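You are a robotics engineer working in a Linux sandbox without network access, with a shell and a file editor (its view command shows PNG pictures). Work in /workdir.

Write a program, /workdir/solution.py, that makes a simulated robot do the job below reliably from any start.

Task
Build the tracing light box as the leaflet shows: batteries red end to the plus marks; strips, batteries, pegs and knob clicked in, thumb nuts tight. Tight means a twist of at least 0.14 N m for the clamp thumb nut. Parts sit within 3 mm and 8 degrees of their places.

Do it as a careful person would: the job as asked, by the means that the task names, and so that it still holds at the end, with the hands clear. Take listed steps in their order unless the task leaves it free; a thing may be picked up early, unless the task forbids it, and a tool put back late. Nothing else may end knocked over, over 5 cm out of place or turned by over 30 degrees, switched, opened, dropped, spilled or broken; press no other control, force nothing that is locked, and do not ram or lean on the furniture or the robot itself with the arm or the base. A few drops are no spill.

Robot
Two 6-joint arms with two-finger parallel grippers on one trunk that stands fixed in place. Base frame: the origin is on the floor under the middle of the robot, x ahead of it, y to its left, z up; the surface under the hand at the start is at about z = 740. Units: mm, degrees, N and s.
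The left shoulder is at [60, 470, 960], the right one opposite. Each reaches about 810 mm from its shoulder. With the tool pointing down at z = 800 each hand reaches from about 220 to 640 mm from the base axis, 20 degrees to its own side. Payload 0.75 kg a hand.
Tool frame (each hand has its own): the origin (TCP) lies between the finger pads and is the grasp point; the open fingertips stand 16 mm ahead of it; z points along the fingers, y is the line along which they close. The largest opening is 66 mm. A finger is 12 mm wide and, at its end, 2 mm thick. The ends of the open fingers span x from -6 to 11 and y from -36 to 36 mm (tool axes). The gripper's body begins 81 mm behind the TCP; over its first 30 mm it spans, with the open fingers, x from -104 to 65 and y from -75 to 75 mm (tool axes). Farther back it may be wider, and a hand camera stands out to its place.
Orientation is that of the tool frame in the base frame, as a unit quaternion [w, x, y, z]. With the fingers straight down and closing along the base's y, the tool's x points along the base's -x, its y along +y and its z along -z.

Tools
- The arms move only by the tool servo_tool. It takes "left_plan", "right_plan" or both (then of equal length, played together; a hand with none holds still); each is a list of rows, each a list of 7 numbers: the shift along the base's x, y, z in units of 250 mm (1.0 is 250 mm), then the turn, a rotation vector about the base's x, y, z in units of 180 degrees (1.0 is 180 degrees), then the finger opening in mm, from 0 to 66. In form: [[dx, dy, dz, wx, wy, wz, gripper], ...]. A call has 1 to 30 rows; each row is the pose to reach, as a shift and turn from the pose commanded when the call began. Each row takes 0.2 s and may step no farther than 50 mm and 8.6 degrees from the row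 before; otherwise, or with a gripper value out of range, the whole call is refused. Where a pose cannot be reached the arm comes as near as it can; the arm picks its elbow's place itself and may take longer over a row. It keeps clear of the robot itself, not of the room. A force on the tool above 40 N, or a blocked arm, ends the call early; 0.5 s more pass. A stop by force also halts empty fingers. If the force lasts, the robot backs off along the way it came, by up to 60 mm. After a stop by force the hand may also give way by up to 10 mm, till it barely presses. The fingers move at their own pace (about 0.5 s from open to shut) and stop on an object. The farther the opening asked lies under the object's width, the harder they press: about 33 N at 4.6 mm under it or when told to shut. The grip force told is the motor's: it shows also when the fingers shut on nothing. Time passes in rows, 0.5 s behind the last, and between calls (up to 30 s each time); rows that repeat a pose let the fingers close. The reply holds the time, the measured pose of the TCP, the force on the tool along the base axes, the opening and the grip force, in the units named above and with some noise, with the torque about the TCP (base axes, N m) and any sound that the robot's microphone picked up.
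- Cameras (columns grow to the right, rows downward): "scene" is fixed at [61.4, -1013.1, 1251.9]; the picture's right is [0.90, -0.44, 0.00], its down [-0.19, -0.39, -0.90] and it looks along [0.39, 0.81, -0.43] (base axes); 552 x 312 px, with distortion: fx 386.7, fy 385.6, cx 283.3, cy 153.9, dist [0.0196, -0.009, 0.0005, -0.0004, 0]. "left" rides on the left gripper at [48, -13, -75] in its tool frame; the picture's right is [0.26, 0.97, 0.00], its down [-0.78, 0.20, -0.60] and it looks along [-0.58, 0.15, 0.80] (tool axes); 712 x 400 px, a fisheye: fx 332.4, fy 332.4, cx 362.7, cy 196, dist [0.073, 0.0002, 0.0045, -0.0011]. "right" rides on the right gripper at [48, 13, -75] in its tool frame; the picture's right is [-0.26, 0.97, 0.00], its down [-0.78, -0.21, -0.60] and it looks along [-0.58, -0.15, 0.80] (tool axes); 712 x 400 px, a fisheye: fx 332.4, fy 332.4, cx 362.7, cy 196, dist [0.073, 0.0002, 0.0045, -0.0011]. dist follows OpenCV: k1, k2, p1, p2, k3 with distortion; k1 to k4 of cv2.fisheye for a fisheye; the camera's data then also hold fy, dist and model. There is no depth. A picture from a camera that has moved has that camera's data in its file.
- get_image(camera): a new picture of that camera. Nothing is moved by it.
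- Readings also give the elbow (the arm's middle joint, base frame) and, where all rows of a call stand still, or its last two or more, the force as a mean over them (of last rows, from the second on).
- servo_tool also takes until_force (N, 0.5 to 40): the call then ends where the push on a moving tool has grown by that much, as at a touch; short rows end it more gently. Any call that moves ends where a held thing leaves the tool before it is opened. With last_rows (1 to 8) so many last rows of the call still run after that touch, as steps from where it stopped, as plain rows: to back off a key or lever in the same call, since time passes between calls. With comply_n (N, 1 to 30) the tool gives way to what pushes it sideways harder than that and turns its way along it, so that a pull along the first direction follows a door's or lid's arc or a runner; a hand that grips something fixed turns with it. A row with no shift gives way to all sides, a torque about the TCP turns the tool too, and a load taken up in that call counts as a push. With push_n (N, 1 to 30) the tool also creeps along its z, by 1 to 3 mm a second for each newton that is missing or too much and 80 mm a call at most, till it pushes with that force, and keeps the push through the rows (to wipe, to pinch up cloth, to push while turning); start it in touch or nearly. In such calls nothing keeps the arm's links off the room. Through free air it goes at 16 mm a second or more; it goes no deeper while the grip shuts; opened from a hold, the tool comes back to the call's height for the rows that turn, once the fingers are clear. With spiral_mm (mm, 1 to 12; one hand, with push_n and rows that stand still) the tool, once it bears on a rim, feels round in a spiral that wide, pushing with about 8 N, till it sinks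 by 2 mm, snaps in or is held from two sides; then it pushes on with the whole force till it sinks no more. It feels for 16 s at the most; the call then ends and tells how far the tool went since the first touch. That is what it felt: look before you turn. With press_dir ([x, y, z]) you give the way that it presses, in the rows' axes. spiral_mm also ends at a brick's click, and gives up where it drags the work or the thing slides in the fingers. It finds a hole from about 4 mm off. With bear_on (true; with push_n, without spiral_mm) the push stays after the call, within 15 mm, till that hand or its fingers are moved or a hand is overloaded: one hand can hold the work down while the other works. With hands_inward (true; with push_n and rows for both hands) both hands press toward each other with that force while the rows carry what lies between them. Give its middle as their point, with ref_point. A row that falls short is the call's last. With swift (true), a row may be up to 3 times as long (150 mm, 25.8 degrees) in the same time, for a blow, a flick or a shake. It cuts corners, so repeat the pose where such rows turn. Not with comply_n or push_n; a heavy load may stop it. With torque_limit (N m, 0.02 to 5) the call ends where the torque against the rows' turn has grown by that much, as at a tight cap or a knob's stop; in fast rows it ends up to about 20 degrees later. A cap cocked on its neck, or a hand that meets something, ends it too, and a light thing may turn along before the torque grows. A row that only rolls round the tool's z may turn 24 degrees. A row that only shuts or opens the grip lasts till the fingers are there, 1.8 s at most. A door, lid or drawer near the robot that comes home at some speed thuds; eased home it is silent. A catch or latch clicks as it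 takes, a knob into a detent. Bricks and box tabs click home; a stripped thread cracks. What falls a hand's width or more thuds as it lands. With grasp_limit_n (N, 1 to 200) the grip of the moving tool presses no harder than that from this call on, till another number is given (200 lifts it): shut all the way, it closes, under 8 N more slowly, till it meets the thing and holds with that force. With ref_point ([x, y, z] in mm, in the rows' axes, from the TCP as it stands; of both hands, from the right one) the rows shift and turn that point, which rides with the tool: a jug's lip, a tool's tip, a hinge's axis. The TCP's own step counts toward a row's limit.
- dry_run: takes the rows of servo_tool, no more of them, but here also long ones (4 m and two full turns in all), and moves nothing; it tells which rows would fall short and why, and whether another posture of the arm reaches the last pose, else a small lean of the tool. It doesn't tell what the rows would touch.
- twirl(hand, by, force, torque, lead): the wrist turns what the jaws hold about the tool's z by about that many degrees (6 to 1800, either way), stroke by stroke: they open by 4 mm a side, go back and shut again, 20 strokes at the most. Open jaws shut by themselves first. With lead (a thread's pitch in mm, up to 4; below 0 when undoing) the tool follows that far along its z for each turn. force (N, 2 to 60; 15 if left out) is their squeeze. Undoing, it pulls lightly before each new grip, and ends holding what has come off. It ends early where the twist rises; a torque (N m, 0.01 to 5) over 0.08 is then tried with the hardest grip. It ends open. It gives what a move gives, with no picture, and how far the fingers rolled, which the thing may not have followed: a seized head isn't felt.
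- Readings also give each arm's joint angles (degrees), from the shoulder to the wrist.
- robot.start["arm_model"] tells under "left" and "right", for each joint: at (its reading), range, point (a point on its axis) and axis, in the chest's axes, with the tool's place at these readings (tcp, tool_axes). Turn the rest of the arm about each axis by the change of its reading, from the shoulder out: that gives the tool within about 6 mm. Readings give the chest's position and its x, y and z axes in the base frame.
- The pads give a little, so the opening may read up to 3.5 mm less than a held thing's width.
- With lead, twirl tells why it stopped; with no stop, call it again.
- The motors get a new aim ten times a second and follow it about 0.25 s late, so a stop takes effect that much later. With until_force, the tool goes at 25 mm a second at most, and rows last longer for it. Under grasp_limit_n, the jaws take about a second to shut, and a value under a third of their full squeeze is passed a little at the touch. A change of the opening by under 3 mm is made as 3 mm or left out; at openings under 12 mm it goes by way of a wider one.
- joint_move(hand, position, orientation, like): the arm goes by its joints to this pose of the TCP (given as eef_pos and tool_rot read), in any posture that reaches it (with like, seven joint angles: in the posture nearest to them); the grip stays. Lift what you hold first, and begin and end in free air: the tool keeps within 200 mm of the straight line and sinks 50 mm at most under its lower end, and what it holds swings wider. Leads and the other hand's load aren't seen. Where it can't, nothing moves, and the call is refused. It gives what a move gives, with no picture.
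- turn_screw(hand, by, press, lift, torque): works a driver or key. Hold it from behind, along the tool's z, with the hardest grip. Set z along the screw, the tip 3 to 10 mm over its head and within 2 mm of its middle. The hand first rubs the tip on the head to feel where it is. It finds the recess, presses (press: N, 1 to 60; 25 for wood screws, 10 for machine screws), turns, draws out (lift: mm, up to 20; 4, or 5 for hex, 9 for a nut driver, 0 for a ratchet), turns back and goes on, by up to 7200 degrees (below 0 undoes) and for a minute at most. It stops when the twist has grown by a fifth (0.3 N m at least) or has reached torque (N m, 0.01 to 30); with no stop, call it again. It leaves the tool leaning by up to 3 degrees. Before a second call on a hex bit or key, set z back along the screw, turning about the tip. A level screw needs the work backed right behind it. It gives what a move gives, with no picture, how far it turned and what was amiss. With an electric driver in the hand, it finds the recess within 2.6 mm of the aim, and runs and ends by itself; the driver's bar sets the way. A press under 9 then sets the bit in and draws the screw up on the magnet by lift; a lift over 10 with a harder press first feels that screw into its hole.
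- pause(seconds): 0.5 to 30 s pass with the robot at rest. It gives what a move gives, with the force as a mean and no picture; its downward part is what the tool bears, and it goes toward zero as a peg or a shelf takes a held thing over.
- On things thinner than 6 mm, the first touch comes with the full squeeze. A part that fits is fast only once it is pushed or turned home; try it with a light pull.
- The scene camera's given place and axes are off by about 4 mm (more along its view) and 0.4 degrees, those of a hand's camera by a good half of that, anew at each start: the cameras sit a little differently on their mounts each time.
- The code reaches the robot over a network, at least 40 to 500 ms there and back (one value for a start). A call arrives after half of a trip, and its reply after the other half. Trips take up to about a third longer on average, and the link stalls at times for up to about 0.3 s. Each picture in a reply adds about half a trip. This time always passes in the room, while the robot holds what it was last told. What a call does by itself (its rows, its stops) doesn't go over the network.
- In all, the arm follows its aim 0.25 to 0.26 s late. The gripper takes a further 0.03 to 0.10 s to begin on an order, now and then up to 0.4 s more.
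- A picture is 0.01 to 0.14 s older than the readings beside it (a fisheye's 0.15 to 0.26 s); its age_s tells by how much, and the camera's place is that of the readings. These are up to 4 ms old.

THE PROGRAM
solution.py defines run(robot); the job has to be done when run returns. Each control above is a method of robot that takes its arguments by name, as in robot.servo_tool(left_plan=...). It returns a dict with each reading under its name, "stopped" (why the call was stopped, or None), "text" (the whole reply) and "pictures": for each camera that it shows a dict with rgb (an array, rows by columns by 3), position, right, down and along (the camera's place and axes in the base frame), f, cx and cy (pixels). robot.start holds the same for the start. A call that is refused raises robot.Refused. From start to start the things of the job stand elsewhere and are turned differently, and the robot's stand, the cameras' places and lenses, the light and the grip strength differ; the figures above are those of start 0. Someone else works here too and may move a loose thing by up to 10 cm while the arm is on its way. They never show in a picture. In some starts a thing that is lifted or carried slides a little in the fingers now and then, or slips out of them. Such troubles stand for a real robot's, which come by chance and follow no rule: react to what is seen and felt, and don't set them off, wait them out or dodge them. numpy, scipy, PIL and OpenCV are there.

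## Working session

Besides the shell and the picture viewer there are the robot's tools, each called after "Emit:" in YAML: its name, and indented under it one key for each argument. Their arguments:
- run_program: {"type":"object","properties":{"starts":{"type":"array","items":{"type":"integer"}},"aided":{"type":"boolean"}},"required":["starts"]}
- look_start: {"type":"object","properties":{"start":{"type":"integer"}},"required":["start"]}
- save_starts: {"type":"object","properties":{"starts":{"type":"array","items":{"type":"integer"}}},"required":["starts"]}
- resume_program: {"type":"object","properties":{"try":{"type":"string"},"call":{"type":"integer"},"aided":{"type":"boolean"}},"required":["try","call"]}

Start 0 reads:
time: 0.0
left_eef_pos: [350.6, 34.9, 960.1]
left_tool_rot: [-0.007, 0.002, 1.0, 0.01]
left_contact_force: [0.2, 0.2, -0.1]
left_ft_torque: [0.02, -0.01, 0.01]
left_opening: 65.9
left_gripper_force: 0.1
left_joint angles: [56.3, 37.1, 0.0, 53.7, 0.1, 90.7, 56.0]
left_elbow: [187.0, 280.1, 1164.0]
right_eef_pos: [339.8, -308.3, 1065.8]
right_tool_rot: [-0.009, -0.001, 1.0, -0.005]
right_contact_force: [0.9, 0.1, 0.5]
right_ft_torque: [0.01, -0.03, 0.02]
right_opening: 65.9
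right_gripper_force: 0.2
right_joint angles: [30.0, -6.1, 0.0, 96.0, 0.0, 91.3, 29.9]
right_elbow: [84.3, -456.0, 1265.0]
chest position: [0.1, -0.0, 959.8]
chest axes: [[1.0, 0.0004, 0.0], [-0.0004, 1.0, 0.0], [0.0, 0.0, 1.0]]
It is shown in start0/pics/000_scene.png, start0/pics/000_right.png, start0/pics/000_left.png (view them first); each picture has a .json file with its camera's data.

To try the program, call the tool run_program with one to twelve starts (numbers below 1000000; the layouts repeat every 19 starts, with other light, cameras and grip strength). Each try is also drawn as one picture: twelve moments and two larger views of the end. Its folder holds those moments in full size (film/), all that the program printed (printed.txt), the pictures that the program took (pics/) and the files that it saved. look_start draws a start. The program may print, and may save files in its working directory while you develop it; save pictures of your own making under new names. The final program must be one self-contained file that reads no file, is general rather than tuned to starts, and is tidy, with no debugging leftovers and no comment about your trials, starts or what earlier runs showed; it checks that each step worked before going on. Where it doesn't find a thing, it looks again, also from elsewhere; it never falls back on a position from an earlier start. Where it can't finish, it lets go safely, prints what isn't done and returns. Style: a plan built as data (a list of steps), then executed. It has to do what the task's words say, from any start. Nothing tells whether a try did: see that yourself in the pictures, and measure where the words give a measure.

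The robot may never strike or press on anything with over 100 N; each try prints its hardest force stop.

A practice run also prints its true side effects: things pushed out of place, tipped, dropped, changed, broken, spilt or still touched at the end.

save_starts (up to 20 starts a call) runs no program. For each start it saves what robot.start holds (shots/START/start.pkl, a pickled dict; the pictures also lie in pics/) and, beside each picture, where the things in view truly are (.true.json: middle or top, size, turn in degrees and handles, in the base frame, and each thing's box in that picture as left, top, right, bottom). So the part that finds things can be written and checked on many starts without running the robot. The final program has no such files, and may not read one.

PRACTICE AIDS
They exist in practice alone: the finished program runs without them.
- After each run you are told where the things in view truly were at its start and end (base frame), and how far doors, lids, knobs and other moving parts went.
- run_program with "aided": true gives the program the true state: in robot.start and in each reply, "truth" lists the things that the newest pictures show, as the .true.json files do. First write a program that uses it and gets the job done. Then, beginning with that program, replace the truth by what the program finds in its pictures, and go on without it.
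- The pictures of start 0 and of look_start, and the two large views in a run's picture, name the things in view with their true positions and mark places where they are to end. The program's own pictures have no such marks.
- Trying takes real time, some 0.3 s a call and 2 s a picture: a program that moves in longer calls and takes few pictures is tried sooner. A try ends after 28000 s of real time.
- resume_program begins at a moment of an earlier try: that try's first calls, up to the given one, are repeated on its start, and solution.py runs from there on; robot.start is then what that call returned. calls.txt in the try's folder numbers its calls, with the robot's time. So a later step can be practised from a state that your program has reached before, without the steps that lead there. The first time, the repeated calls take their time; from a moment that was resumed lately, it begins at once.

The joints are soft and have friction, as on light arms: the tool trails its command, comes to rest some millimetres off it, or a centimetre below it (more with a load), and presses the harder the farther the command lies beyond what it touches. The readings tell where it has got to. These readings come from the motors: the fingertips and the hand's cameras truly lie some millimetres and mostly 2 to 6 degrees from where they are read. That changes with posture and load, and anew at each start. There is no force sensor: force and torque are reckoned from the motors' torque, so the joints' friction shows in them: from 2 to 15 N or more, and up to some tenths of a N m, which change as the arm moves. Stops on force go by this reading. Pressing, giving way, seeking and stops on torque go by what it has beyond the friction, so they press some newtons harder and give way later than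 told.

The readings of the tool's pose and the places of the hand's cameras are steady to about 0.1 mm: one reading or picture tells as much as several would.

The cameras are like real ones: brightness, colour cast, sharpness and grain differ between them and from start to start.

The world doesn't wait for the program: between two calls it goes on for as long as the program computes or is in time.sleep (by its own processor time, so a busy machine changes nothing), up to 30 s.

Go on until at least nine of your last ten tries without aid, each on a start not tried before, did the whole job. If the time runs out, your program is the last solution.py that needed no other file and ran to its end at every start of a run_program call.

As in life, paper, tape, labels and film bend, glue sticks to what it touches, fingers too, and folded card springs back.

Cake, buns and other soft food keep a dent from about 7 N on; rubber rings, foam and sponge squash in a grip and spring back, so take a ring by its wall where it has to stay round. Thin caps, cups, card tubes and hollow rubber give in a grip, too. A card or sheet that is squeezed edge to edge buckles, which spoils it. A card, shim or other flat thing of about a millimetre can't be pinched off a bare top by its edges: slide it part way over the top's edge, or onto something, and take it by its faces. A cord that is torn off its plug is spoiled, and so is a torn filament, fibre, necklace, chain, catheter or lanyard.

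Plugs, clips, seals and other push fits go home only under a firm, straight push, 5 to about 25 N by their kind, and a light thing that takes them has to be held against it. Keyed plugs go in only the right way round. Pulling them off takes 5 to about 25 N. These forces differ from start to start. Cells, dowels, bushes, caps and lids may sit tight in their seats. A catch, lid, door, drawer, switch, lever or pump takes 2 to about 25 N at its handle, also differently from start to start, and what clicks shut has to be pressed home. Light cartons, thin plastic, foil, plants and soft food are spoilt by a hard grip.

```bash
cd /workdir; ls -laR . | head -50; cat start0/pics/*.json; nproc; free -g; python3 -c "import cv2, numpy, scipy; print(cv2.__version__, numpy.__version__, scipy.__version__)"
```

```text
.:
total 16
drwxr-xr-x  4 agent agent 4096 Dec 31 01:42 .
drwxr-xr-x 22 root  root  4096 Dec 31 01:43 ..
drwxr-xr-x  2 agent agent 4096 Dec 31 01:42 pics
drwxr-xr-x  3 agent agent 4096 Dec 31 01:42 start0

./pics:
total 8
drwxr-xr-x 2 agent agent 4096 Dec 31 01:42 .
drwxr-xr-x 4 agent agent 4096 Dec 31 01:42 ..

./start0:
total 12
drwxr-xr-x 3 agent agent 4096 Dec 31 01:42 .
drwxr-xr-x 4 agent agent 4096 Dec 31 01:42 ..
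drwxr-xr-x 2 agent agent 4096 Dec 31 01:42 pics

./start0/pics:
total 1064
drwxr-xr-x 2 agent agent   4096 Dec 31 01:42 .
drwxr-xr-x 3 agent agent   4096 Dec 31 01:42 ..
-rw-r--r-- 1 agent agent    269 Jan  1  1970 000_left.json
-rw-r--r-- 1 agent agent 419310 Jan  1  1970 000_left.png
-rw-r--r-- 1 agent agent    273 Jan  1  1970 000_right.json
-rw-r--r-- 1 agent agent 352343 Jan  1  1970 000_right.png
-rw-r--r-- 1 agent agent    275 Jan  1  1970 000_scene.json
-rw-r--r-- 1 agent agent 287797 Jan  1  1970 000_scene.png
{"position": [303.5, 21.8, 1035.4], "right": [-0.2517, 0.9676, 0.022], "down": [0.7846, 0.1906, 0.5901], "along": [0.5668, 0.1658, -0.8071], "f": 332.4, "cx": 362.7, "cy": 196.0, "fy": 332.4, "dist": [0.073, 0.0002, 0.0045, -0.0011], "model": "fisheye", "age_s": 0.184}{"position": [293.0, -295.0, 1141.8], "right": [0.2546, 0.9669, -0.0141], "down": [0.786, -0.1984, 0.5855], "along": [0.5634, -0.1602, -0.8105], "f": 332.4, "cx": 362.7, "cy": 196.0, "fy": 332.4, "dist": [0.073, 0.0002, 0.0045, -0.0011], "model": "fisheye", "age_s": 0.171}{"position": [61.4, -1013.1, 1251.9], "right": [0.8994, -0.4372, 0.0], "down": [-0.1892, -0.3892, -0.9015], "along": [0.3941, 0.8108, -0.4328], "f": 386.7, "cx": 283.3, "cy": 153.9, "fy": 385.6, "dist": [0.0196, -0.009, 0.0005, -0.0004, 0], "model": "radial", "age_s": 0.127}2
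               total        used        free      shared  buff/cache   available
Mem:               3           0           3           0           0           3
Swap:              0           0           0
4.12.0 2.3.5 1.16.1
```

View /workdir/start0/pics/000_scene.png

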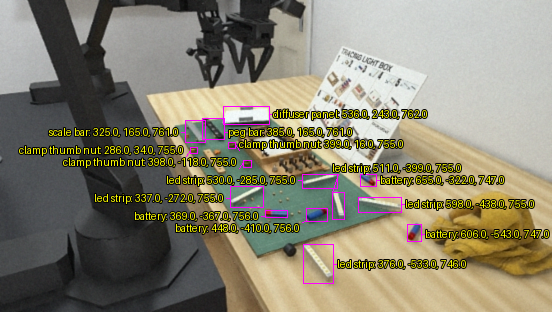

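View /workdir/start0/pics/000_right.png

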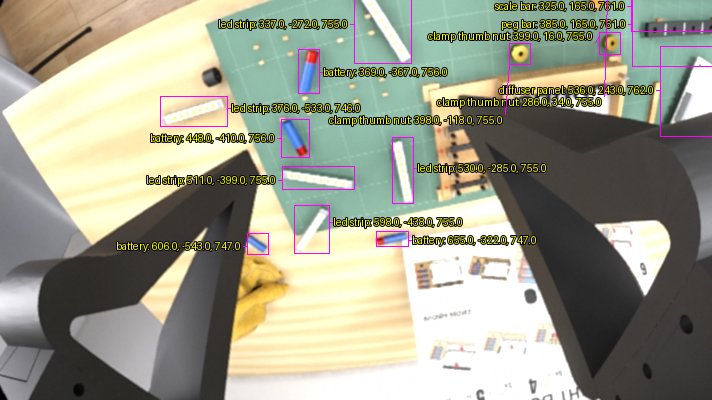

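View /workdir/start0/pics/000_left.png

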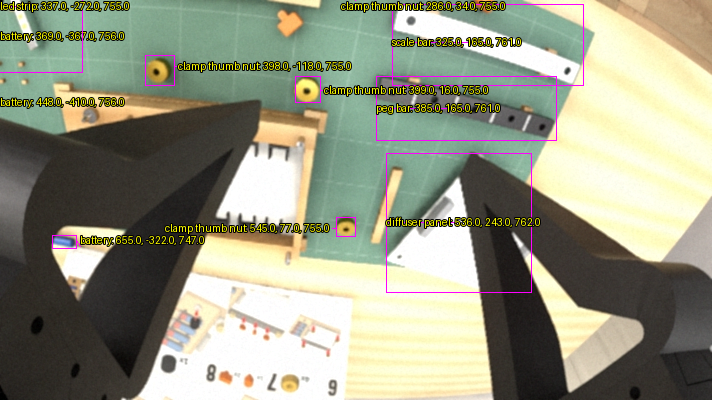

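Emit:
save_starts:
  starts: [0,1,2,3,4,5,6,7,8,9,10,11,12,13,14,15,16,17,18]

```text
shots/0: start.pkl, pics/000_scene.true.json, pics/000_right.true.json, pics/000_left.true.json
shots/1: start.pkl, pics/000_scene.true.json, pics/000_right.true.json, pics/000_left.true.json
shots/2: start.pkl, pics/000_scene.true.json, pics/000_right.true.json, pics/000_left.true.json
shots/3: start.pkl, pics/000_scene.true.json, pics/000_right.true.json, pics/000_left.true.json
shots/4: start.pkl, pics/000_scene.true.json, pics/000_right.true.json, pics/000_left.true.json
shots/5: start.pkl, pics/000_scene.true.json, pics/000_right.true.json, pics/000_left.true.json
shots/6: start.pkl, pics/000_scene.true.json, pics/000_right.true.json, pics/000_left.true.json
shots/7: start.pkl, pics/000_scene.true.json, pics/000_right.true.json, pics/000_left.true.json
shots/8: start.pkl, pics/000_scene.true.json, pics/000_right.true.json, pics/000_left.true.json
shots/9: start.pkl, pics/000_scene.true.json, pics/000_right.true.json, pics/000_left.true.json
shots/10: start.pkl, pics/000_scene.true.json, pics/000_right.true.json, pics/000_left.true.json
shots/11: start.pkl, pics/000_scene.true.json, pics/000_right.true.json, pics/000_left.true.json
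shots/12: start.pkl, pics/000_scene.true.json, pics/000_right.true.json, pics/000_left.true.json
shots/13: start.pkl, pics/000_scene.true.json, pics/000_right.true.json, pics/000_left.true.json
shots/14: start.pkl, pics/000_scene.true.json, pics/000_right.true.json, pics/000_left.true.json
shots/15: start.pkl, pics/000_scene.true.json, pics/000_right.true.json, pics/000_left.true.json
shots/16: start.pkl, pics/000_scene.true.json, pics/000_right.true.json, pics/000_left.true.json
shots/17: start.pkl, pics/000_scene.true.json, pics/000_right.true.json, pics/000_left.true.json
shots/18: start.pkl, pics/000_scene.true.json, pics/000_right.true.json, pics/000_left.true.json
```

Emit:
look_start:
  start: 1

```text
time: 0.0
left_eef_pos: [338.0, 104.2, 1029.1]
left_tool_rot: [-0.007, 0.002, 1.0, 0.009]
left_contact_force: [-0.4, 0.9, -0.2]
left_ft_torque: [0.0, -0.05, -0.05]
left_opening: 66.0
left_gripper_force: 0.0
left_joint angles: [52.8, 21.3, 0.0, 66.6, 0.0, 93.4, 52.5]
left_elbow: [158.8, 339.0, 1217.9]
right_eef_pos: [309.0, -172.3, 1069.7]
right_tool_rot: [-0.006, -0.003, 1.0, -0.008]
right_contact_force: [0.4, 0.0, -0.9]
right_ft_torque: [-0.04, 0.02, 0.01]
right_opening: 66.0
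right_gripper_force: 0.1
right_joint angles: [50.1, 6.4, 0.0, 80.2, 0.0, 94.6, 49.8]
right_elbow: [120.1, -399.1, 1251.0]
chest position: [-0.0, 0.0, 960.2]
chest axes: [[1.0, 0.0004, 0.0], [-0.0004, 1.0, 0.0], [0.0, 0.0, 1.0]]
pictures: runs/002_start1/pics/000_scene.png, runs/002_start1/pics/000_right.png, runs/002_start1/pics/000_left.png
```

```bash
cd /workdir; ls -R shots/0 runs; cat shots/0/pics/000_scene.true.json | python3 -m json.tool | head -150; python3 -c "
import pickle
s=pickle.load(open('shots/0/start.pkl','rb'))
for k,v in s.items():
    if k=='pictures':
        for c,p in v.items(): print(c,{a:(b if a!='rgb' else b.shape) for a,b in p.items()})
    else: print(k,':',v)
"
```

```text
runs:
002_start1

runs/002_start1:
pics

runs/002_start1/pics:
000_left.json
000_left.png
000_right.json
000_right.png
000_scene.json
000_scene.png

shots/0:
pics
start.pkl

shots/0/pics:
000_left.json
000_left.png
000_left.true.json
000_right.json
000_right.png
000_right.true.json
000_scene.json
000_scene.png
000_scene.true.json
{
    "time_s": 0.0,
    "things": [
        {
            "name": "diffuser panel",
            "centre": [
                536.0,
                243.0,
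                762.0
            ],
            "size": [
                180.0,
                160.0,
                16.0
            ],
            "yaw": -112.0,
            "tilt": 7,
            "foot_top_z": [
                740.0,
                784.0
            ],
            "box": [
                223,
                106,
                269,
                124
            ]
        },
        {
            "name": "peg bar",
            "centre": [
                385.0,
                165.0,
                761.0
            ],
            "size": [
                180.0,
                20.0,
                8.0
            ],
            "yaw": -90.0,
            "tilt": 0,
            "foot_top_z": [
                757.0,
                765.0
            ],
            "box": [
                202,
                118,
                224,
                139
            ]
        },
        {
            "name": "scale bar",
            "centre": [
                325.0,
                165.0,
                761.0
            ],
            "size": [
                180.0,
                20.0,
                8.0
            ],
            "yaw": -90.0,
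            "tilt": 0,
            "foot_top_z": [
                757.0,
                765.0
            ],
            "box": [
                185,
                120,
                205,
                142
            ]
        },
        {
            "name": "battery",
            "centre": [
                655.0,
                -322.0,
                747.0
            ],
            "size": [
                50.0,
                14.0,
                14.0
            ],
            "yaw": -88.0,
            "tilt": 23,
            "foot_top_z": [
                738.0,
                756.0
            ],
            "box": [
                360,
                174,
                376,
                186
            ]
        },
        {
            "name": "battery",
            "centre": [
                606.0,
                -543.0,
                747.0
            ],
            "size": [
                50.0,
                14.0,
                14.0
            ],
            "yaw": -150.0,
            "tilt": 0,
            "foot_top_z": [
                740.0,
                754.0
            ],
            "box": [
                407,
                224,
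                421,
                241
            ]
        },
        {
            "name": "battery",
            "centre": [
                448.0,
                -410.0,
                756.0
            ],
            "size": [
                50.0,
                14.0,
                14.0
            ],
            "yaw": 8.0,
            "tilt": 0,
            "foot_top_z": [
                749.0,
                763.0
            ],
            "box": [
                306,
                208,
                327,
stopped : None
text : time: 0.0
left_eef_pos: [350.6, 34.9, 960.1]
left_tool_rot: [-0.007, 0.002, 1.0, 0.01]
left_contact_force: [0.2, 0.2, -0.1]
left_ft_torque: [0.02, -0.01, 0.01]
left_opening: 65.9
left_gripper_force: 0.1
left_joint angles: [56.3, 37.1, 0.0, 53.7, 0.1, 90.7, 56.0]
left_elbow: [187.0, 280.1, 1164.0]
right_eef_pos: [339.8, -308.3, 1065.8]
right_tool_rot: [-0.009, -0.001, 1.0, -0.005]
right_contact_force: [0.9, 0.1, 0.5]
right_ft_torque: [0.01, -0.03, 0.02]
right_opening: 65.9
right_gripper_force: 0.2
right_joint angles: [30.0, -6.1, 0.0, 96.0, 0.0, 91.3, 29.9]
right_elbow: [84.3, -456.0, 1265.0]
chest position: [0.1, -0.0, 959.8]
chest axes: [[1.0, 0.0004, 0.0], [-0.0004, 1.0, 0.0], [0.0, 0.0, 1.0]]
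time : 0.0
left_eef_pos : [350.6, 34.9, 960.1]
left_tool_rot : [-0.007, 0.002, 1.0, 0.01]
left_contact_force : [0.2, 0.2, -0.1]
left_ft_torque : [0.02, -0.01, 0.01]
left_opening : 65.9
left_gripper_force : 0.1
left_joint angles : [56.3, 37.1, 0.0, 53.7, 0.1, 90.7, 56.0]
left_elbow : [187.0, 280.1, 1164.0]
right_eef_pos : [339.8, -308.3, 1065.8]
right_tool_rot : [-0.009, -0.001, 1.0, -0.005]
right_contact_force : [0.9, 0.1, 0.5]
right_ft_torque : [0.01, -0.03, 0.02]
right_opening : 65.9
right_gripper_force : 0.2
right_joint angles : [30.0, -6.1, 0.0, 96.0, 0.0, 91.3, 29.9]
right_elbow : [84.3, -456.0, 1265.0]
chest position : [0.1, -0.0, 959.8]
chest axes : [[1.0, 0.0004, 0.0], [-0.0004, 1.0, 0.0], [0.0, 0.0, 1.0]]
scene {'position': array([   61.4, -1013.1,  1251.9]), 'right': array([ 0.8994, -0.4372,  0.    ]), 'down': array([-0.1892, -0.3892, -0.9015]), 'along': array([ 0.3941,  0.8108, -0.4328]), 'f': 386.7, 'cx': 283.3, 'cy': 153.9, 'fy': 385.6, 'dist': array([ 0.0196, -0.009 ,  0.0005, -0.0004,  0.    ]), 'model': 'radial', 'age_s': 0.127, 'rgb': (312, 552, 3)}
right {'position': array([ 293. , -295. , 1141.8]), 'right': array([ 0.2546,  0.9669, -0.0141]), 'down': array([ 0.786 , -0.1984,  0.5855]), 'along': array([ 0.5634, -0.1602, -0.8105]), 'f': 332.4, 'cx': 362.7, 'cy': 196.0, 'fy': 332.4, 'dist': array([ 0.073 ,  0.0002,  0.0045, -0.0011]), 'model': 'fisheye', 'age_s': 0.171, 'rgb': (400, 712, 3)}
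left {'position': array([ 303.5,   21.8, 1035.4]), 'right': array([-0.2517,  0.9676,  0.022 ]), 'down': array([0.7846, 0.1906, 0.5901]), 'along': array([ 0.5668,  0.1658, -0.8071]), 'f': 332.4, 'cx': 362.7, 'cy': 196.0, 'fy': 332.4, 'dist': array([ 0.073 ,  0.0002,  0.0045, -0.0011]), 'model': 'fisheye', 'age_s': 0.184, 'rgb': (400, 712, 3)}
arm_model : {'left': {'at': [56.27, 37.06, 0.0, 53.68, 0.06, 90.65, 55.96], 'range': [[-175.0, 175.0], [-104.0, 70.0], [0.0, 0.0], [2.0, 178.0], [-175.0, 175.0], [-105.0, 126.0], [-175.0, 175.0]], 'point': [[60.0, 470.0, -48.1], [60.0, 470.0, 0.0], [60.0, 470.0, 0.0], [186.8, 280.1, 203.5], [297.8, 113.8, 200.9], [353.4, 30.7, 199.7], [351.9, 32.7, 94.9]], 'axis': [[0.0, 0.0, -1.0], [0.8316, 0.5553, 0.0], [0.0, 0.0, 0.0], [0.8316, 0.5553, 0.0], [-0.5553, 0.8316, 0.0129], [0.8316, 0.5553, -0.0011], [0.0144, -0.0196, 0.9997]], 'slides': [False, False, False, False, False, False, False], 'tcp': [350.6, 34.6, 0.0], 'tool_axes': [[-0.9999, 0.0044, 0.0137], [0.0046, 0.9998, 0.0195], [-0.0136, 0.0196, -0.9997]]}, 'right': {'at': [30.04, -6.14, 0.0, 95.99, 0.02, 91.34, 29.94], 'range': [[-175.0, 175.0], [-104.0, 70.0], [0.0, 0.0], [2.0, 178.0], [-175.0, 175.0], [-105.0, 126.0], [-175.0, 175.0]], 'point': [[60.0, -470.0, -48.0], [60.0, -470.0, 0.0], [60.0, -470.0, 0.0], [83.5, -456.4, 304.7], [256.6, -356.3, 305.2], [343.1, -306.2, 305.5], [341.3, -307.3, 200.7]], 'axis': [[0.0, 0.0, 1.0], [-0.5007, 0.8656, 0.0], [0.0, 0.0, 0.0], [-0.5007, 0.8656, 0.0], [0.8656, 0.5007, 0.0027], [-0.5007, 0.8656, 0.0003], [-0.0181, -0.0101, -0.9998]], 'slides': [False, False, False, False, False, False, False], 'tcp': [339.6, -308.2, 105.8], 'tool_axes': [[-0.9999, -0.001, 0.0173], [-0.0012, 0.9999, -0.01], [-0.0173, -0.0101, -0.9998]]}}
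```

View /workdir/runs/002_start1/pics/000_scene.png

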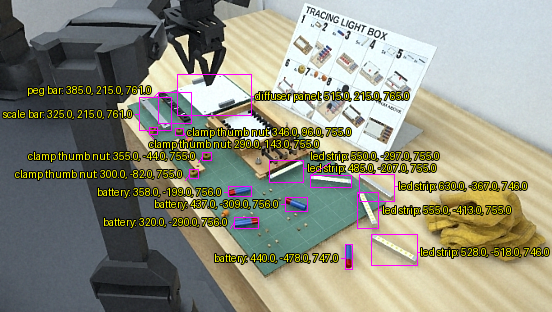

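```bash
cd /workdir; cat > tt.py <<'E'
import json,sys
for s in sys.argv[1:]:
    seen={}
    for c in ['scene','right','left']:
        d=json.load(open(f'shots/{s}/pics/000_{c}.true.json'))
        for t in d['things']:
            seen[(t['name'],tuple(t.get('centre',t.get('top',[]))))]={k:v for k,v in t.items() if k not in('box',)}
        ex={k:v for k,v in d.items() if k not in('things','time_s')}
        if ex: print(ex)
    print('start',s)
    for k in sorted(seen): print('  ',seen[k])
E
python3 tt.py 0 1 2 3
```

```text
start 0
   {'name': 'battery', 'centre': [369.0, -367.0, 756.0], 'size': [50.0, 14.0, 14.0], 'yaw': 151.0, 'tilt': 0, 'foot_top_z': [749.0, 763.0]}
   {'name': 'battery', 'centre': [448.0, -410.0, 756.0], 'size': [50.0, 14.0, 14.0], 'yaw': 8.0, 'tilt': 0, 'foot_top_z': [749.0, 763.0]}
   {'name': 'battery', 'centre': [606.0, -543.0, 747.0], 'size': [50.0, 14.0, 14.0], 'yaw': -150.0, 'tilt': 0, 'foot_top_z': [740.0, 754.0]}
   {'name': 'battery', 'centre': [655.0, -322.0, 747.0], 'size': [50.0, 14.0, 14.0], 'yaw': -88.0, 'tilt': 23, 'foot_top_z': [738.0, 756.0]}
   {'name': 'clamp thumb nut', 'centre': [286.0, 34.0, 755.0], 'size': [21.0, 21.0, 13.0], 'yaw': 92.0, 'tilt': 0, 'foot_top_z': [749.0, 762.0]}
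   {'name': 'clamp thumb nut', 'centre': [398.0, -118.0, 755.0], 'size': [21.0, 21.0, 13.0], 'yaw': 130.0, 'tilt': 0, 'foot_top_z': [749.0, 762.0]}
   {'name': 'clamp thumb nut', 'centre': [399.0, 16.0, 755.0], 'size': [21.0, 21.0, 13.0], 'yaw': -85.0, 'tilt': 0, 'foot_top_z': [749.0, 762.0]}
   {'name': 'clamp thumb nut', 'centre': [545.0, 77.0, 755.0], 'size': [21.0, 21.0, 13.0], 'yaw': -93.0, 'tilt': 0, 'foot_top_z': [749.0, 762.0]}
   {'name': 'diffuser panel', 'centre': [536.0, 243.0, 762.0], 'size': [180.0, 160.0, 16.0], 'yaw': -112.0, 'tilt': 7, 'foot_top_z': [740.0, 784.0]}
   {'name': 'led strip', 'centre': [337.0, -272.0, 755.0], 'size': [12.0, 96.0, 13.0], 'yaw': -70.0, 'tilt': 0, 'foot_top_z': [749.0, 762.0]}
   {'name': 'led strip', 'centre': [376.0, -533.0, 746.0], 'size': [12.0, 96.0, 13.0], 'yaw': 178.0, 'tilt': 0, 'foot_top_z': [740.0, 753.0]}
   {'name': 'led strip', 'centre': [511.0, -399.0, 755.0], 'size': [12.0, 96.0, 13.0], 'yaw': 155.0, 'tilt': 0, 'foot_top_z': [749.0, 762.0]}
   {'name': 'led strip', 'centre': [530.0, -285.0, 755.0], 'size': [12.0, 96.0, 13.0], 'yaw': -90.0, 'tilt': 0, 'foot_top_z': [749.0, 762.0]}
   {'name': 'led strip', 'centre': [598.0, -438.0, 755.0], 'size': [12.0, 96.0, 13.0], 'yaw': -135.0, 'tilt': 0, 'foot_top_z': [749.0, 762.0]}
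   {'name': 'peg bar', 'centre': [385.0, 165.0, 761.0], 'size': [180.0, 20.0, 8.0], 'yaw': -90.0, 'tilt': 0, 'foot_top_z': [757.0, 765.0]}
   {'name': 'scale bar', 'centre': [325.0, 165.0, 761.0], 'size': [180.0, 20.0, 8.0], 'yaw': -90.0, 'tilt': 0, 'foot_top_z': [757.0, 765.0]}
start 1
   {'name': 'battery', 'centre': [320.0, -290.0, 756.0], 'size': [50.0, 14.0, 14.0], 'yaw': -24.0, 'tilt': 0, 'foot_top_z': [749.0, 763.0]}
   {'name': 'battery', 'centre': [358.0, -199.0, 756.0], 'size': [50.0, 14.0, 14.0], 'yaw': 163.0, 'tilt': 0, 'foot_top_z': [749.0, 763.0]}
   {'name': 'battery', 'centre': [437.0, -309.0, 756.0], 'size': [50.0, 14.0, 14.0], 'yaw': 114.0, 'tilt': 0, 'foot_top_z': [749.0, 763.0]}
   {'name': 'battery', 'centre': [440.0, -478.0, 747.0], 'size': [50.0, 14.0, 14.0], 'yaw': -133.0, 'tilt': 20, 'foot_top_z': [738.0, 756.0]}
   {'name': 'clamp thumb nut', 'centre': [290.0, 143.0, 755.0], 'size': [21.0, 21.0, 13.0], 'yaw': -5.0, 'tilt': 0, 'foot_top_z': [749.0, 762.0]}
   {'name': 'clamp thumb nut', 'centre': [300.0, -82.0, 755.0], 'size': [21.0, 21.0, 13.0], 'yaw': 23.0, 'tilt': 0, 'foot_top_z': [749.0, 762.0]}
   {'name': 'clamp thumb nut', 'centre': [346.0, 96.0, 755.0], 'size': [21.0, 21.0, 13.0], 'yaw': -171.0, 'tilt': 0, 'foot_top_z': [749.0, 762.0]}
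   {'name': 'clamp thumb nut', 'centre': [355.0, -44.0, 755.0], 'size': [21.0, 21.0, 13.0], 'yaw': -76.0, 'tilt': 0, 'foot_top_z': [749.0, 762.0]}
   {'name': 'diffuser panel', 'centre': [515.0, 215.0, 765.0], 'size': [180.0, 160.0, 16.0], 'yaw': -90.0, 'tilt': 0, 'foot_top_z': [757.0, 773.0]}
   {'name': 'led strip', 'centre': [485.0, -207.0, 755.0], 'size': [12.0, 96.0, 13.0], 'yaw': -90.0, 'tilt': 0, 'foot_top_z': [749.0, 762.0]}
   {'name': 'led strip', 'centre': [528.0, -518.0, 746.0], 'size': [12.0, 96.0, 13.0], 'yaw': -164.0, 'tilt': 0, 'foot_top_z': [740.0, 753.0]}
   {'name': 'led strip', 'centre': [550.0, -297.0, 755.0], 'size': [12.0, 96.0, 13.0], 'yaw': -136.0, 'tilt': 0, 'foot_top_z': [749.0, 762.0]}
   {'name': 'led strip', 'centre': [555.0, -413.0, 755.0], 'size': [12.0, 96.0, 13.0], 'yaw': 154.0, 'tilt': 0, 'foot_top_z': [749.0, 762.0]}
   {'name': 'led strip', 'centre': [630.0, -367.0, 746.0], 'size': [12.0, 96.0, 13.0], 'yaw': 93.0, 'tilt': 90, 'foot_top_z': [740.0, 752.0]}
   {'name': 'peg bar', 'centre': [385.0, 215.0, 761.0], 'size': [180.0, 20.0, 8.0], 'yaw': -90.0, 'tilt': 0, 'foot_top_z': [757.0, 765.0]}
   {'name': 'scale bar', 'centre': [325.0, 215.0, 761.0], 'size': [180.0, 20.0, 8.0], 'yaw': -90.0, 'tilt': 0, 'foot_top_z': [757.0, 765.0]}
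start 2
   {'name': 'battery', 'centre': [389.0, -177.0, 756.0], 'size': [50.0, 14.0, 14.0], 'yaw': -8.0, 'tilt': 0, 'foot_top_z': [749.0, 763.0]}
   {'name': 'battery', 'centre': [436.0, -269.0, 756.0], 'size': [50.0, 14.0, 14.0], 'yaw': 30.0, 'tilt': 0, 'foot_top_z': [749.0, 763.0]}
   {'name': 'battery', 'centre': [447.0, -439.0, 752.0], 'size': [50.0, 14.0, 14.0], 'yaw': -57.0, 'tilt': 16, 'foot_top_z': [739.0, 764.0]}
   {'name': 'battery', 'centre': [543.0, -206.0, 756.0], 'size': [50.0, 14.0, 14.0], 'yaw': 176.0, 'tilt': 0, 'foot_top_z': [749.0, 763.0]}
   {'name': 'clamp thumb nut', 'centre': [349.0, 33.0, 755.0], 'size': [21.0, 21.0, 13.0], 'yaw': -73.0, 'tilt': 0, 'foot_top_z': [749.0, 762.0]}
   {'name': 'clamp thumb nut', 'centre': [427.0, -95.0, 755.0], 'size': [21.0, 21.0, 13.0], 'yaw': -90.0, 'tilt': 0, 'foot_top_z': [749.0, 762.0]}
   {'name': 'clamp thumb nut', 'centre': [427.0, -40.0, 755.0], 'size': [21.0, 21.0, 13.0], 'yaw': -90.0, 'tilt': 0, 'foot_top_z': [749.0, 762.0]}
   {'name': 'clamp thumb nut', 'centre': [436.0, 88.0, 755.0], 'size': [21.0, 21.0, 13.0], 'yaw': -149.0, 'tilt': 0, 'foot_top_z': [749.0, 762.0]}
   {'name': 'diffuser panel', 'centre': [565.0, 297.0, 761.0], 'size': [180.0, 160.0, 16.0], 'yaw': 0.0, 'tilt': 9, 'foot_top_z': [740.0, 781.0]}
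   {'name': 'led strip', 'centre': [500.0, -327.0, 755.0], 'size': [12.0, 96.0, 13.0], 'yaw': 3.0, 'tilt': 0, 'foot_top_z': [749.0, 762.0]}
   {'name': 'led strip', 'centre': [535.0, -436.0, 746.0], 'size': [12.0, 96.0, 13.0], 'yaw': 88.0, 'tilt': 90, 'foot_top_z': [740.0, 752.0]}
   {'name': 'led strip', 'centre': [575.0, -326.0, 755.0], 'size': [12.0, 96.0, 13.0], 'yaw': 37.0, 'tilt': 0, 'foot_top_z': [749.0, 762.0]}
   {'name': 'led strip', 'centre': [642.0, -341.0, 755.0], 'size': [12.0, 96.0, 13.0], 'yaw': -169.0, 'tilt': 0, 'foot_top_z': [749.0, 762.0]}
   {'name': 'led strip', 'centre': [660.0, -436.0, 746.0], 'size': [12.0, 96.0, 13.0], 'yaw': 16.0, 'tilt': 90, 'foot_top_z': [740.0, 752.0]}
   {'name': 'peg bar', 'centre': [435.0, 215.0, 761.0], 'size': [180.0, 20.0, 8.0], 'yaw': -90.0, 'tilt': 0, 'foot_top_z': [757.0, 765.0]}
   {'name': 'scale bar', 'centre': [375.0, 215.0, 761.0], 'size': [180.0, 20.0, 8.0], 'yaw': -90.0, 'tilt': 0, 'foot_top_z': [757.0, 765.0]}
start 3
   {'name': 'battery', 'centre': [326.0, -23.0, 756.0], 'size': [50.0, 14.0, 14.0], 'yaw': -37.0, 'tilt': 0, 'foot_top_z': [749.0, 763.0]}
   {'name': 'battery', 'centre': [370.0, -164.0, 756.0], 'size': [50.0, 14.0, 14.0], 'yaw': 38.0, 'tilt': 0, 'foot_top_z': [749.0, 763.0]}
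   {'name': 'battery', 'centre': [401.0, -115.0, 756.0], 'size': [50.0, 14.0, 14.0], 'yaw': -166.0, 'tilt': 0, 'foot_top_z': [749.0, 763.0]}
   {'name': 'battery', 'centre': [518.0, -275.0, 756.0], 'size': [50.0, 14.0, 14.0], 'yaw': -108.0, 'tilt': 0, 'foot_top_z': [749.0, 763.0]}
   {'name': 'clamp thumb nut', 'centre': [291.0, 188.0, 755.0], 'size': [21.0, 21.0, 13.0], 'yaw': 153.0, 'tilt': 0, 'foot_top_z': [749.0, 762.0]}
   {'name': 'clamp thumb nut', 'centre': [377.0, 5.0, 755.0], 'size': [21.0, 21.0, 13.0], 'yaw': -90.0, 'tilt': 0, 'foot_top_z': [749.0, 762.0]}
   {'name': 'clamp thumb nut', 'centre': [379.0, 152.0, 755.0], 'size': [21.0, 21.0, 13.0], 'yaw': 22.0, 'tilt': 0, 'foot_top_z': [749.0, 762.0]}
   {'name': 'clamp thumb nut', 'centre': [623.0, 146.0, 750.0], 'size': [21.0, 21.0, 13.0], 'yaw': -81.0, 'tilt': 90, 'foot_top_z': [736.0, 763.0]}
   {'name': 'diffuser panel', 'centre': [541.0, 341.0, 765.0], 'size': [180.0, 160.0, 16.0], 'yaw': -179.0, 'tilt': 0, 'foot_top_z': [757.0, 773.0]}
   {'name': 'led strip', 'centre': [361.0, -325.0, 754.0], 'size': [12.0, 96.0, 13.0], 'yaw': 110.0, 'tilt': 22, 'foot_top_z': [740.0, 768.0]}
   {'name': 'led strip', 'centre': [456.0, -292.0, 755.0], 'size': [12.0, 96.0, 13.0], 'yaw': -27.0, 'tilt': 0, 'foot_top_z': [749.0, 762.0]}
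   {'name': 'led strip', 'centre': [498.0, -383.0, 746.0], 'size': [12.0, 96.0, 13.0], 'yaw': -105.0, 'tilt': 0, 'foot_top_z': [740.0, 753.0]}
   {'name': 'led strip', 'centre': [530.0, -170.0, 755.0], 'size': [12.0, 96.0, 13.0], 'yaw': -111.0, 'tilt': 0, 'foot_top_z': [749.0, 762.0]}
   {'name': 'led strip', 'centre': [578.0, -294.0, 755.0], 'size': [12.0, 96.0, 13.0], 'yaw': 22.0, 'tilt': 0, 'foot_top_z': [749.0, 762.0]}
   {'name': 'peg bar', 'centre': [385.0, 315.0, 761.0], 'size': [180.0, 20.0, 8.0], 'yaw': -90.0, 'tilt': 0, 'foot_top_z': [757.0, 765.0]}
   {'name': 'scale bar', 'centre': [325.0, 315.0, 761.0], 'size': [180.0, 20.0, 8.0], 'yaw': -90.0, 'tilt': 0, 'foot_top_z': [757.0, 765.0]}
```

```bash
cd /workdir; mkdir -p v; python3 -c "
from PIL import Image
for k in range(3):
    W=Image.new('RGB',(552*3,312*2))
    for i in range(6):
        W.paste(Image.open(f'shots/{k*6+i}/pics/000_scene.png'),((i%3)*552,(i//3)*312))
    W.save(f'v/sc{k}.png')
"
```

```text
(no output)
```

View /workdir/v/sc0.png

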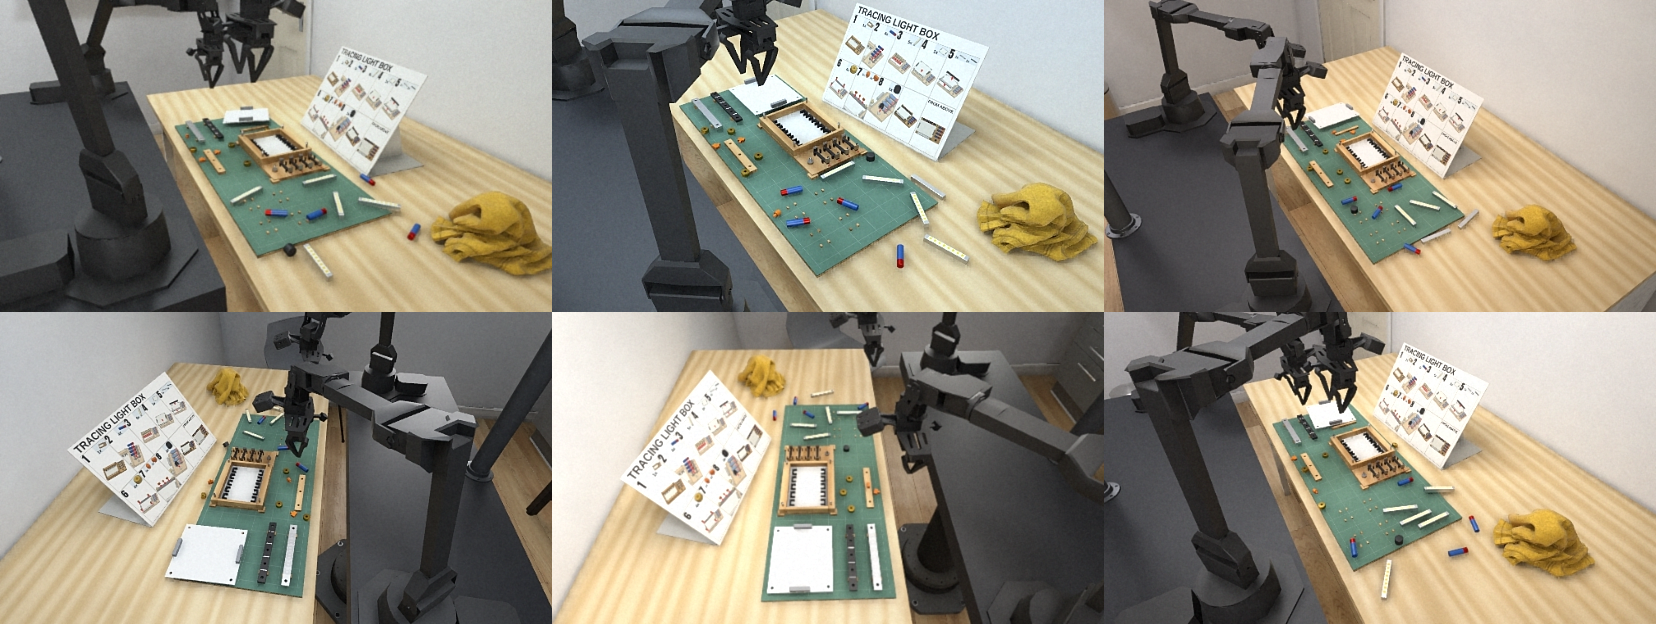

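View /workdir/v/sc1.png

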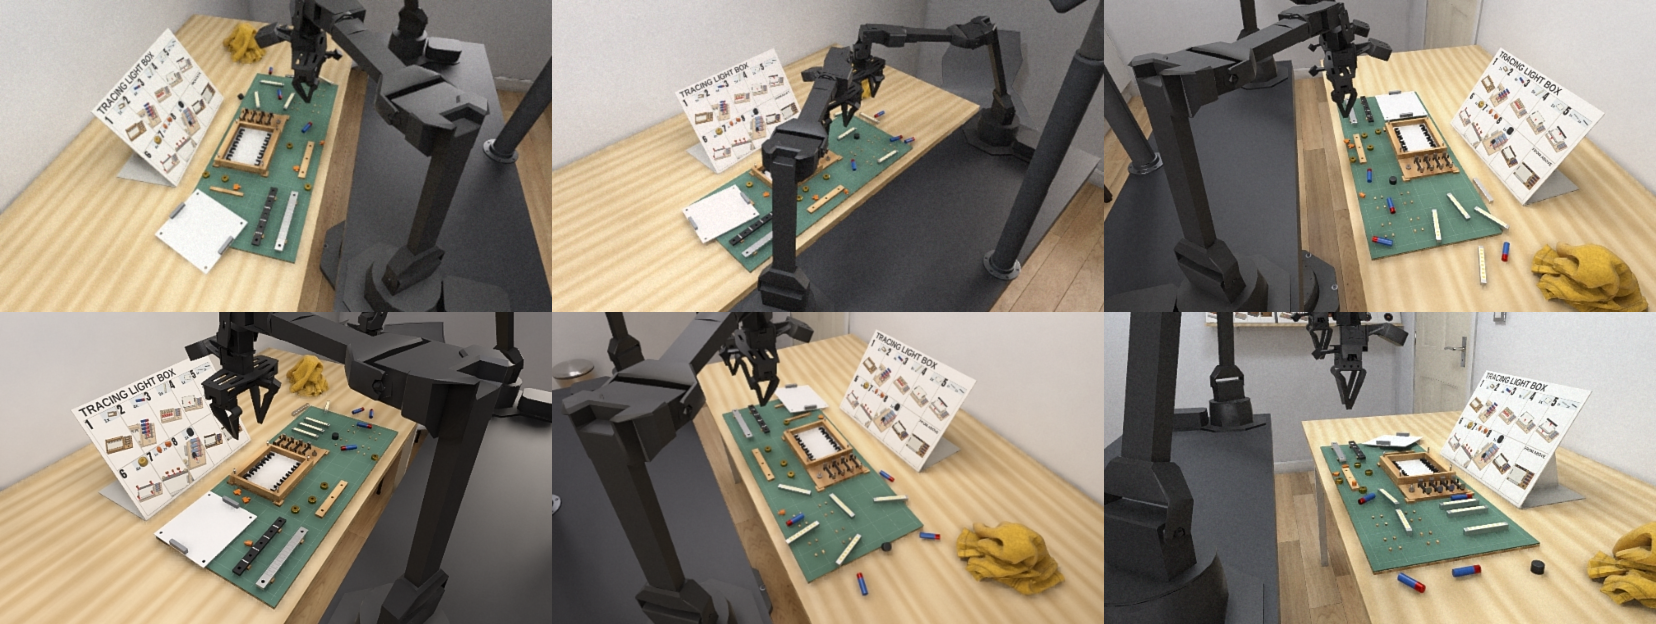

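View /workdir/v/sc2.png

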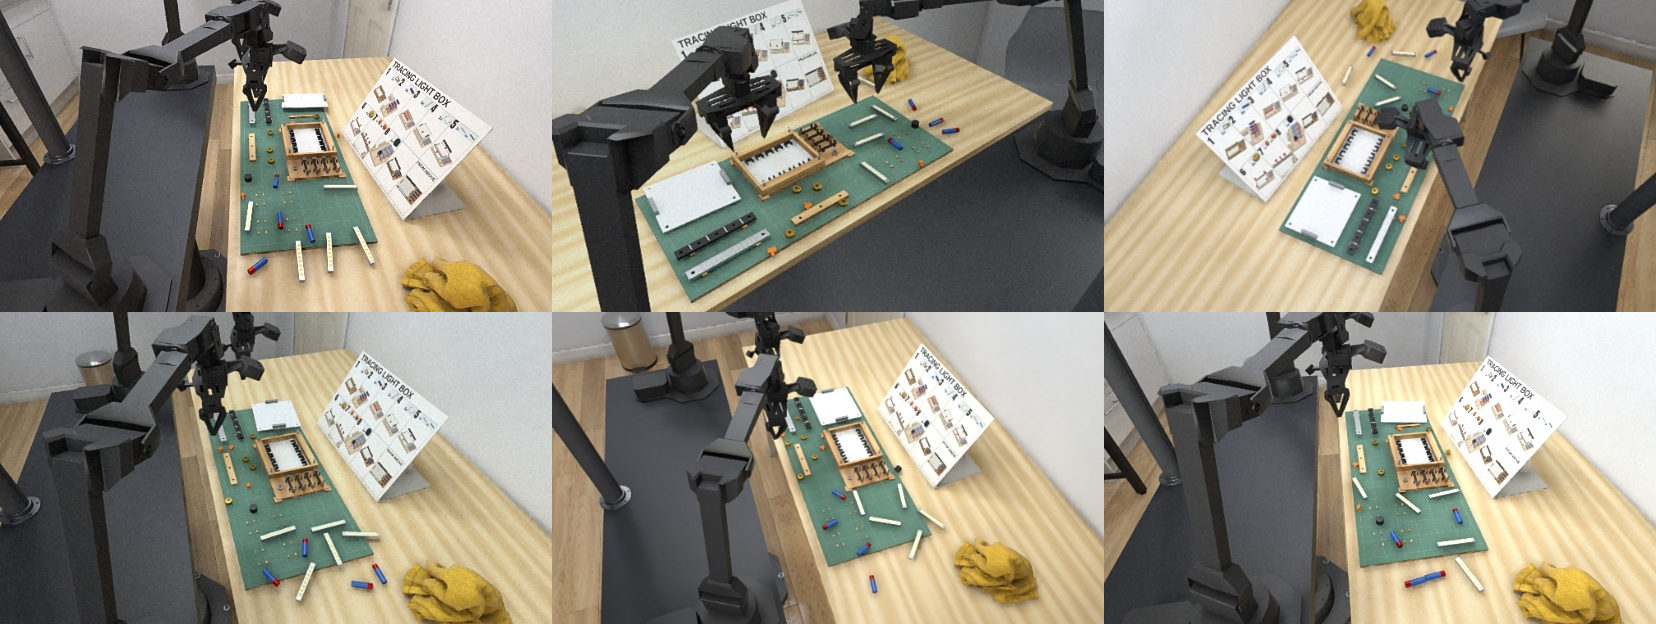

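```bash
cd /workdir; cat > tt2.py <<'E'
import json,sys
for s in range(19):
    seen={}
    for c in ['scene','right','left']:
        d=json.load(open(f'shots/{s}/pics/000_{c}.true.json'))
        for t in d['things']:
            seen[(t['name'],tuple(t.get('centre',t.get('top',[]))))]=t
    print('start',s, end=' ')
    last=None
    for k in sorted(seen):
        t=seen[k]
        if t['name']!=last: print('|',t['name'].split()[-1 if t['name'][-3:]!='bar' else 0],end=' '); last=t['name']
        c=t['centre']
        print(f"({c[0]:.0f},{c[1]:.0f},{c[2]-740:.0f};{t['yaw']:.0f}"+(f" T{t['tilt']}" if t['tilt'] else '')+')',end='')
    print()
E
python3 tt2.py
```

```text
start 0 | battery (369,-367,16;151)(448,-410,16;8)(606,-543,7;-150)(655,-322,7;-88 T23)| nut (286,34,15;92)(398,-118,15;130)(399,16,15;-85)(545,77,15;-93)| panel (536,243,22;-112 T7)| strip (337,-272,15;-70)(376,-533,6;178)(511,-399,15;155)(530,-285,15;-90)(598,-438,15;-135)| peg (385,165,21;-90)| scale (325,165,21;-90)
start 1 | battery (320,-290,16;-24)(358,-199,16;163)(437,-309,16;114)(440,-478,7;-133 T20)| nut (290,143,15;-5)(300,-82,15;23)(346,96,15;-171)(355,-44,15;-76)| panel (515,215,25;-90)| strip (485,-207,15;-90)(528,-518,6;-164)(550,-297,15;-136)(555,-413,15;154)(630,-367,6;93 T90)| peg (385,215,21;-90)| scale (325,215,21;-90)
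start 2 | battery (389,-177,16;-8)(436,-269,16;30)(447,-439,12;-57 T16)(543,-206,16;176)| nut (349,33,15;-73)(427,-95,15;-90)(427,-40,15;-90)(436,88,15;-149)| panel (565,297,21;0 T9)| strip (500,-327,15;3)(535,-436,6;88 T90)(575,-326,15;37)(642,-341,15;-169)(660,-436,6;16 T90)| peg (435,215,21;-90)| scale (375,215,21;-90)
start 3 | battery (326,-23,16;-37)(370,-164,16;38)(401,-115,16;-166)(518,-275,16;-108)| nut (291,188,15;153)(377,5,15;-90)(379,152,15;22)(623,146,10;-81 T90)| panel (541,341,25;-179)| strip (361,-325,14;110 T22)(456,-292,15;-27)(498,-383,6;-105)(530,-170,15;-111)(578,-294,15;22)| peg (385,315,21;-90)| scale (325,315,21;-90)
start 4 | battery (353,-349,16;-142)(565,-304,16;-42)(621,-393,11;-90 T11)(696,-310,7;95 T124)| nut (338,-256,15;103)(427,10,15;-90)(427,120,15;-90)(448,61,15;-66)| panel (565,265,25;-90)| strip (410,-307,15;-90)(489,-296,15;-172)(514,-441,6;107)(532,-182,15;101)(583,-240,15;-96)| peg (435,265,21;-90)| scale (375,265,21;-90)
start 5 | battery (306,-417,16;71)(529,-551,7;-15)(547,-276,16;-4)(623,-502,7;68)| nut (288,-245,15;79)(298,-69,15;-33)(382,-31,15;-106)(619,-90,9;-142 T23)| panel (499,216,25;83)| strip (338,-528,6;-38)(473,-366,15;-111)(493,-414,15;-91)(530,-445,15;-90)(616,-354,15;72 T10)| peg (385,165,21;-90)| scale (325,165,21;-90)
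start 6 | battery (348,-49,16;-110)(423,-383,7;146)(483,-196,16;110)(560,-343,11;102 T11)| nut (294,196,15;148)(384,50,15;82)(535,225,15;-150)(595,225,15;-122)| panel (535,393,22;-20 T8)| strip (341,-332,13;-130 T11)(439,-168,15;174)(447,-334,6;96 T90)(530,-255,15;-90)(555,-147,15;-157)| peg (385,315,21;-90)| scale (325,315,21;-90)
start 7 | battery (312,-341,12;-95 T12)(351,-310,16;-109)(366,-89,16;-41)(504,-398,7;83)| nut (381,150,15;-102)(389,21,15;-139)(396,107,15;28)(542,221,15;159)| panel (508,356,25;81)| strip (308,-204,15;175)(502,-201,15;-180)(516,-349,6;92)(606,-298,15;164)(634,-174,6;177)| peg (385,315,21;-90)| scale (325,315,21;-90)
start 8 | battery (364,-332,16;151)(377,-96,16;79)(411,-227,16;-91)(642,-421,7;-125)| nut (340,-15,15;107)(397,101,15;136)(404,32,15;-95)(447,113,15;147)| panel (565,265,25;-90)| strip (506,-316,15;-12)(573,-440,6;-21)(583,-270,15;11)(650,-327,15;34)(679,-219,6;5 T90)| peg (435,265,21;-90)| scale (375,265,21;-90)
start 9 | battery (377,-88,16;45)(386,-235,16;-172)(401,-336,7;-71)(448,-331,7;-115)| nut (291,-83,15;72)(358,111,15;-172)(359,176,15;-67)(378,229,15;-130)| panel (527,386,25;-93)| strip (530,-165,15;-90)(530,-125,15;-90)(530,-85,15;-90)(551,-287,13;20 T8)(629,-228,6;-100 T90)| peg (385,365,21;-90)| scale (325,365,21;-90)
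start 10 | battery (322,-252,16;-171)(386,-479,7;75)(603,-452,7;-34 T135)(629,-227,7;-75 T104)| nut (357,45,15;127)(377,-95,15;-90)(377,-40,15;-90)(464,150,15;-165)| panel (572,273,24;91 T10)| strip (323,-299,15;101)(362,-156,15;45)(400,-395,15;117)(451,-269,15;10)(581,-312,15;68)| peg (385,215,21;-90)| scale (325,215,21;-90)
start 11 | battery (382,-366,7;-58)(382,-49,16;-145)(484,-361,7;-1)(600,-106,16;-5)| nut (339,78,15;120)(385,3,15;-180)(410,182,15;91)(427,115,15;-90)| panel (586,401,22;49 T6)| strip (430,-180,15;176)(433,-57,15;-170)(580,-255,15;-90)(580,-175,15;-90)(580,-135,15;-90)| peg (435,315,21;-90)| scale (375,315,21;-90)
start 12 | battery (319,-355,7;-144 T111)(382,-237,16;-92)(385,-89,16;78)(451,-285,16;94)| nut (377,5,15;-90)(377,60,15;-90)(386,161,15;8)(568,250,15;-146)| panel (540,388,22;174 T9)| strip (304,-216,15;173)(415,-355,12;-2 T6)(486,-341,13;-9 T8)(564,-136,15;-96)(570,-331,14;10 T9)| peg (385,315,21;-90)| scale (325,315,21;-90)
start 13 | battery (339,-427,7;-115)(384,-253,16;-1)(391,-424,7;-94)(498,-433,7;153)| nut (297,138,15;-155)(299,-9,15;-8)(377,10,15;-90)(399,54,15;98)| panel (536,259,25;86)| strip (333,-133,15;-86)(438,-206,15;174)(509,-323,15;-85)(514,-249,15;177)(678,-404,6;-81)| peg (385,265,21;-90)| scale (325,265,21;-90)
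start 14 | battery (355,-141,16;-166)(420,-292,16;180)(497,-465,7;-124)(707,-388,7;-95)| nut (427,-45,15;-90)(437,12,15;-116)(446,52,15;-173)(451,148,15;-93)| panel (565,265,25;-90)| strip (430,-211,15;158)(552,-185,15;134)(591,-424,6;108)(597,-262,15;-107)(739,-244,6;7)| peg (435,265,21;-90)| scale (375,265,21;-90)
start 15 | battery (344,-313,16;-64)(448,-258,16;69)(543,-388,7;-25)(596,-373,7;91)| nut (291,-49,15;-3)(377,115,15;-90)(390,71,15;-128)(427,228,15;179)| panel (540,334,25;-96)| strip (395,-198,15;-86)(419,-344,12;-41 T8)(512,-284,15;179)(530,-215,15;-90)(600,-265,15;71)| peg (385,315,21;-90)| scale (325,315,21;-90)
start 16 | battery (377,-244,16;-168)(432,-459,7;80)(441,-146,16;-55)(445,-355,16;24)| nut (343,-35,15;75)(343,129,15;96)(403,139,15;-71)(413,34,15;160)| panel (565,265,25;-90)| strip (489,-197,15;176)(540,-288,15;60)(595,-388,13;138 T9)(630,-216,15;-14)(680,-323,12;-148 T10)| peg (435,265,21;-90)| scale (375,265,21;-90)
start 17 | battery (380,-260,16;-72)(404,-380,7;-172)(456,-371,7;7 T6)(563,-207,16;91)| nut (377,5,15;-90)(377,170,15;-90)(590,222,15;122)(624,83,10;-99 T90)| panel (518,366,25;-9)| strip (302,-56,15;17)(435,-140,15;32)(530,-295,15;-90)(536,-379,6;-162)(550,-120,15;98)| peg (385,315,21;-90)| scale (325,315,21;-90)
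start 18 | battery (349,-224,16;128)(386,-157,16;96)(437,-272,16;39)(698,-366,7;52)| nut (320,84,15;94)(377,-95,15;-90)(390,32,15;54)(600,128,15;84)| panel (524,280,24;161 T9)| strip (448,-389,15;168)(530,-315,15;-90)(530,-235,15;-90)(543,-433,13;50 T11)(602,-284,15;-92)| peg (385,215,21;-90)| scale (325,215,21;-90)
```

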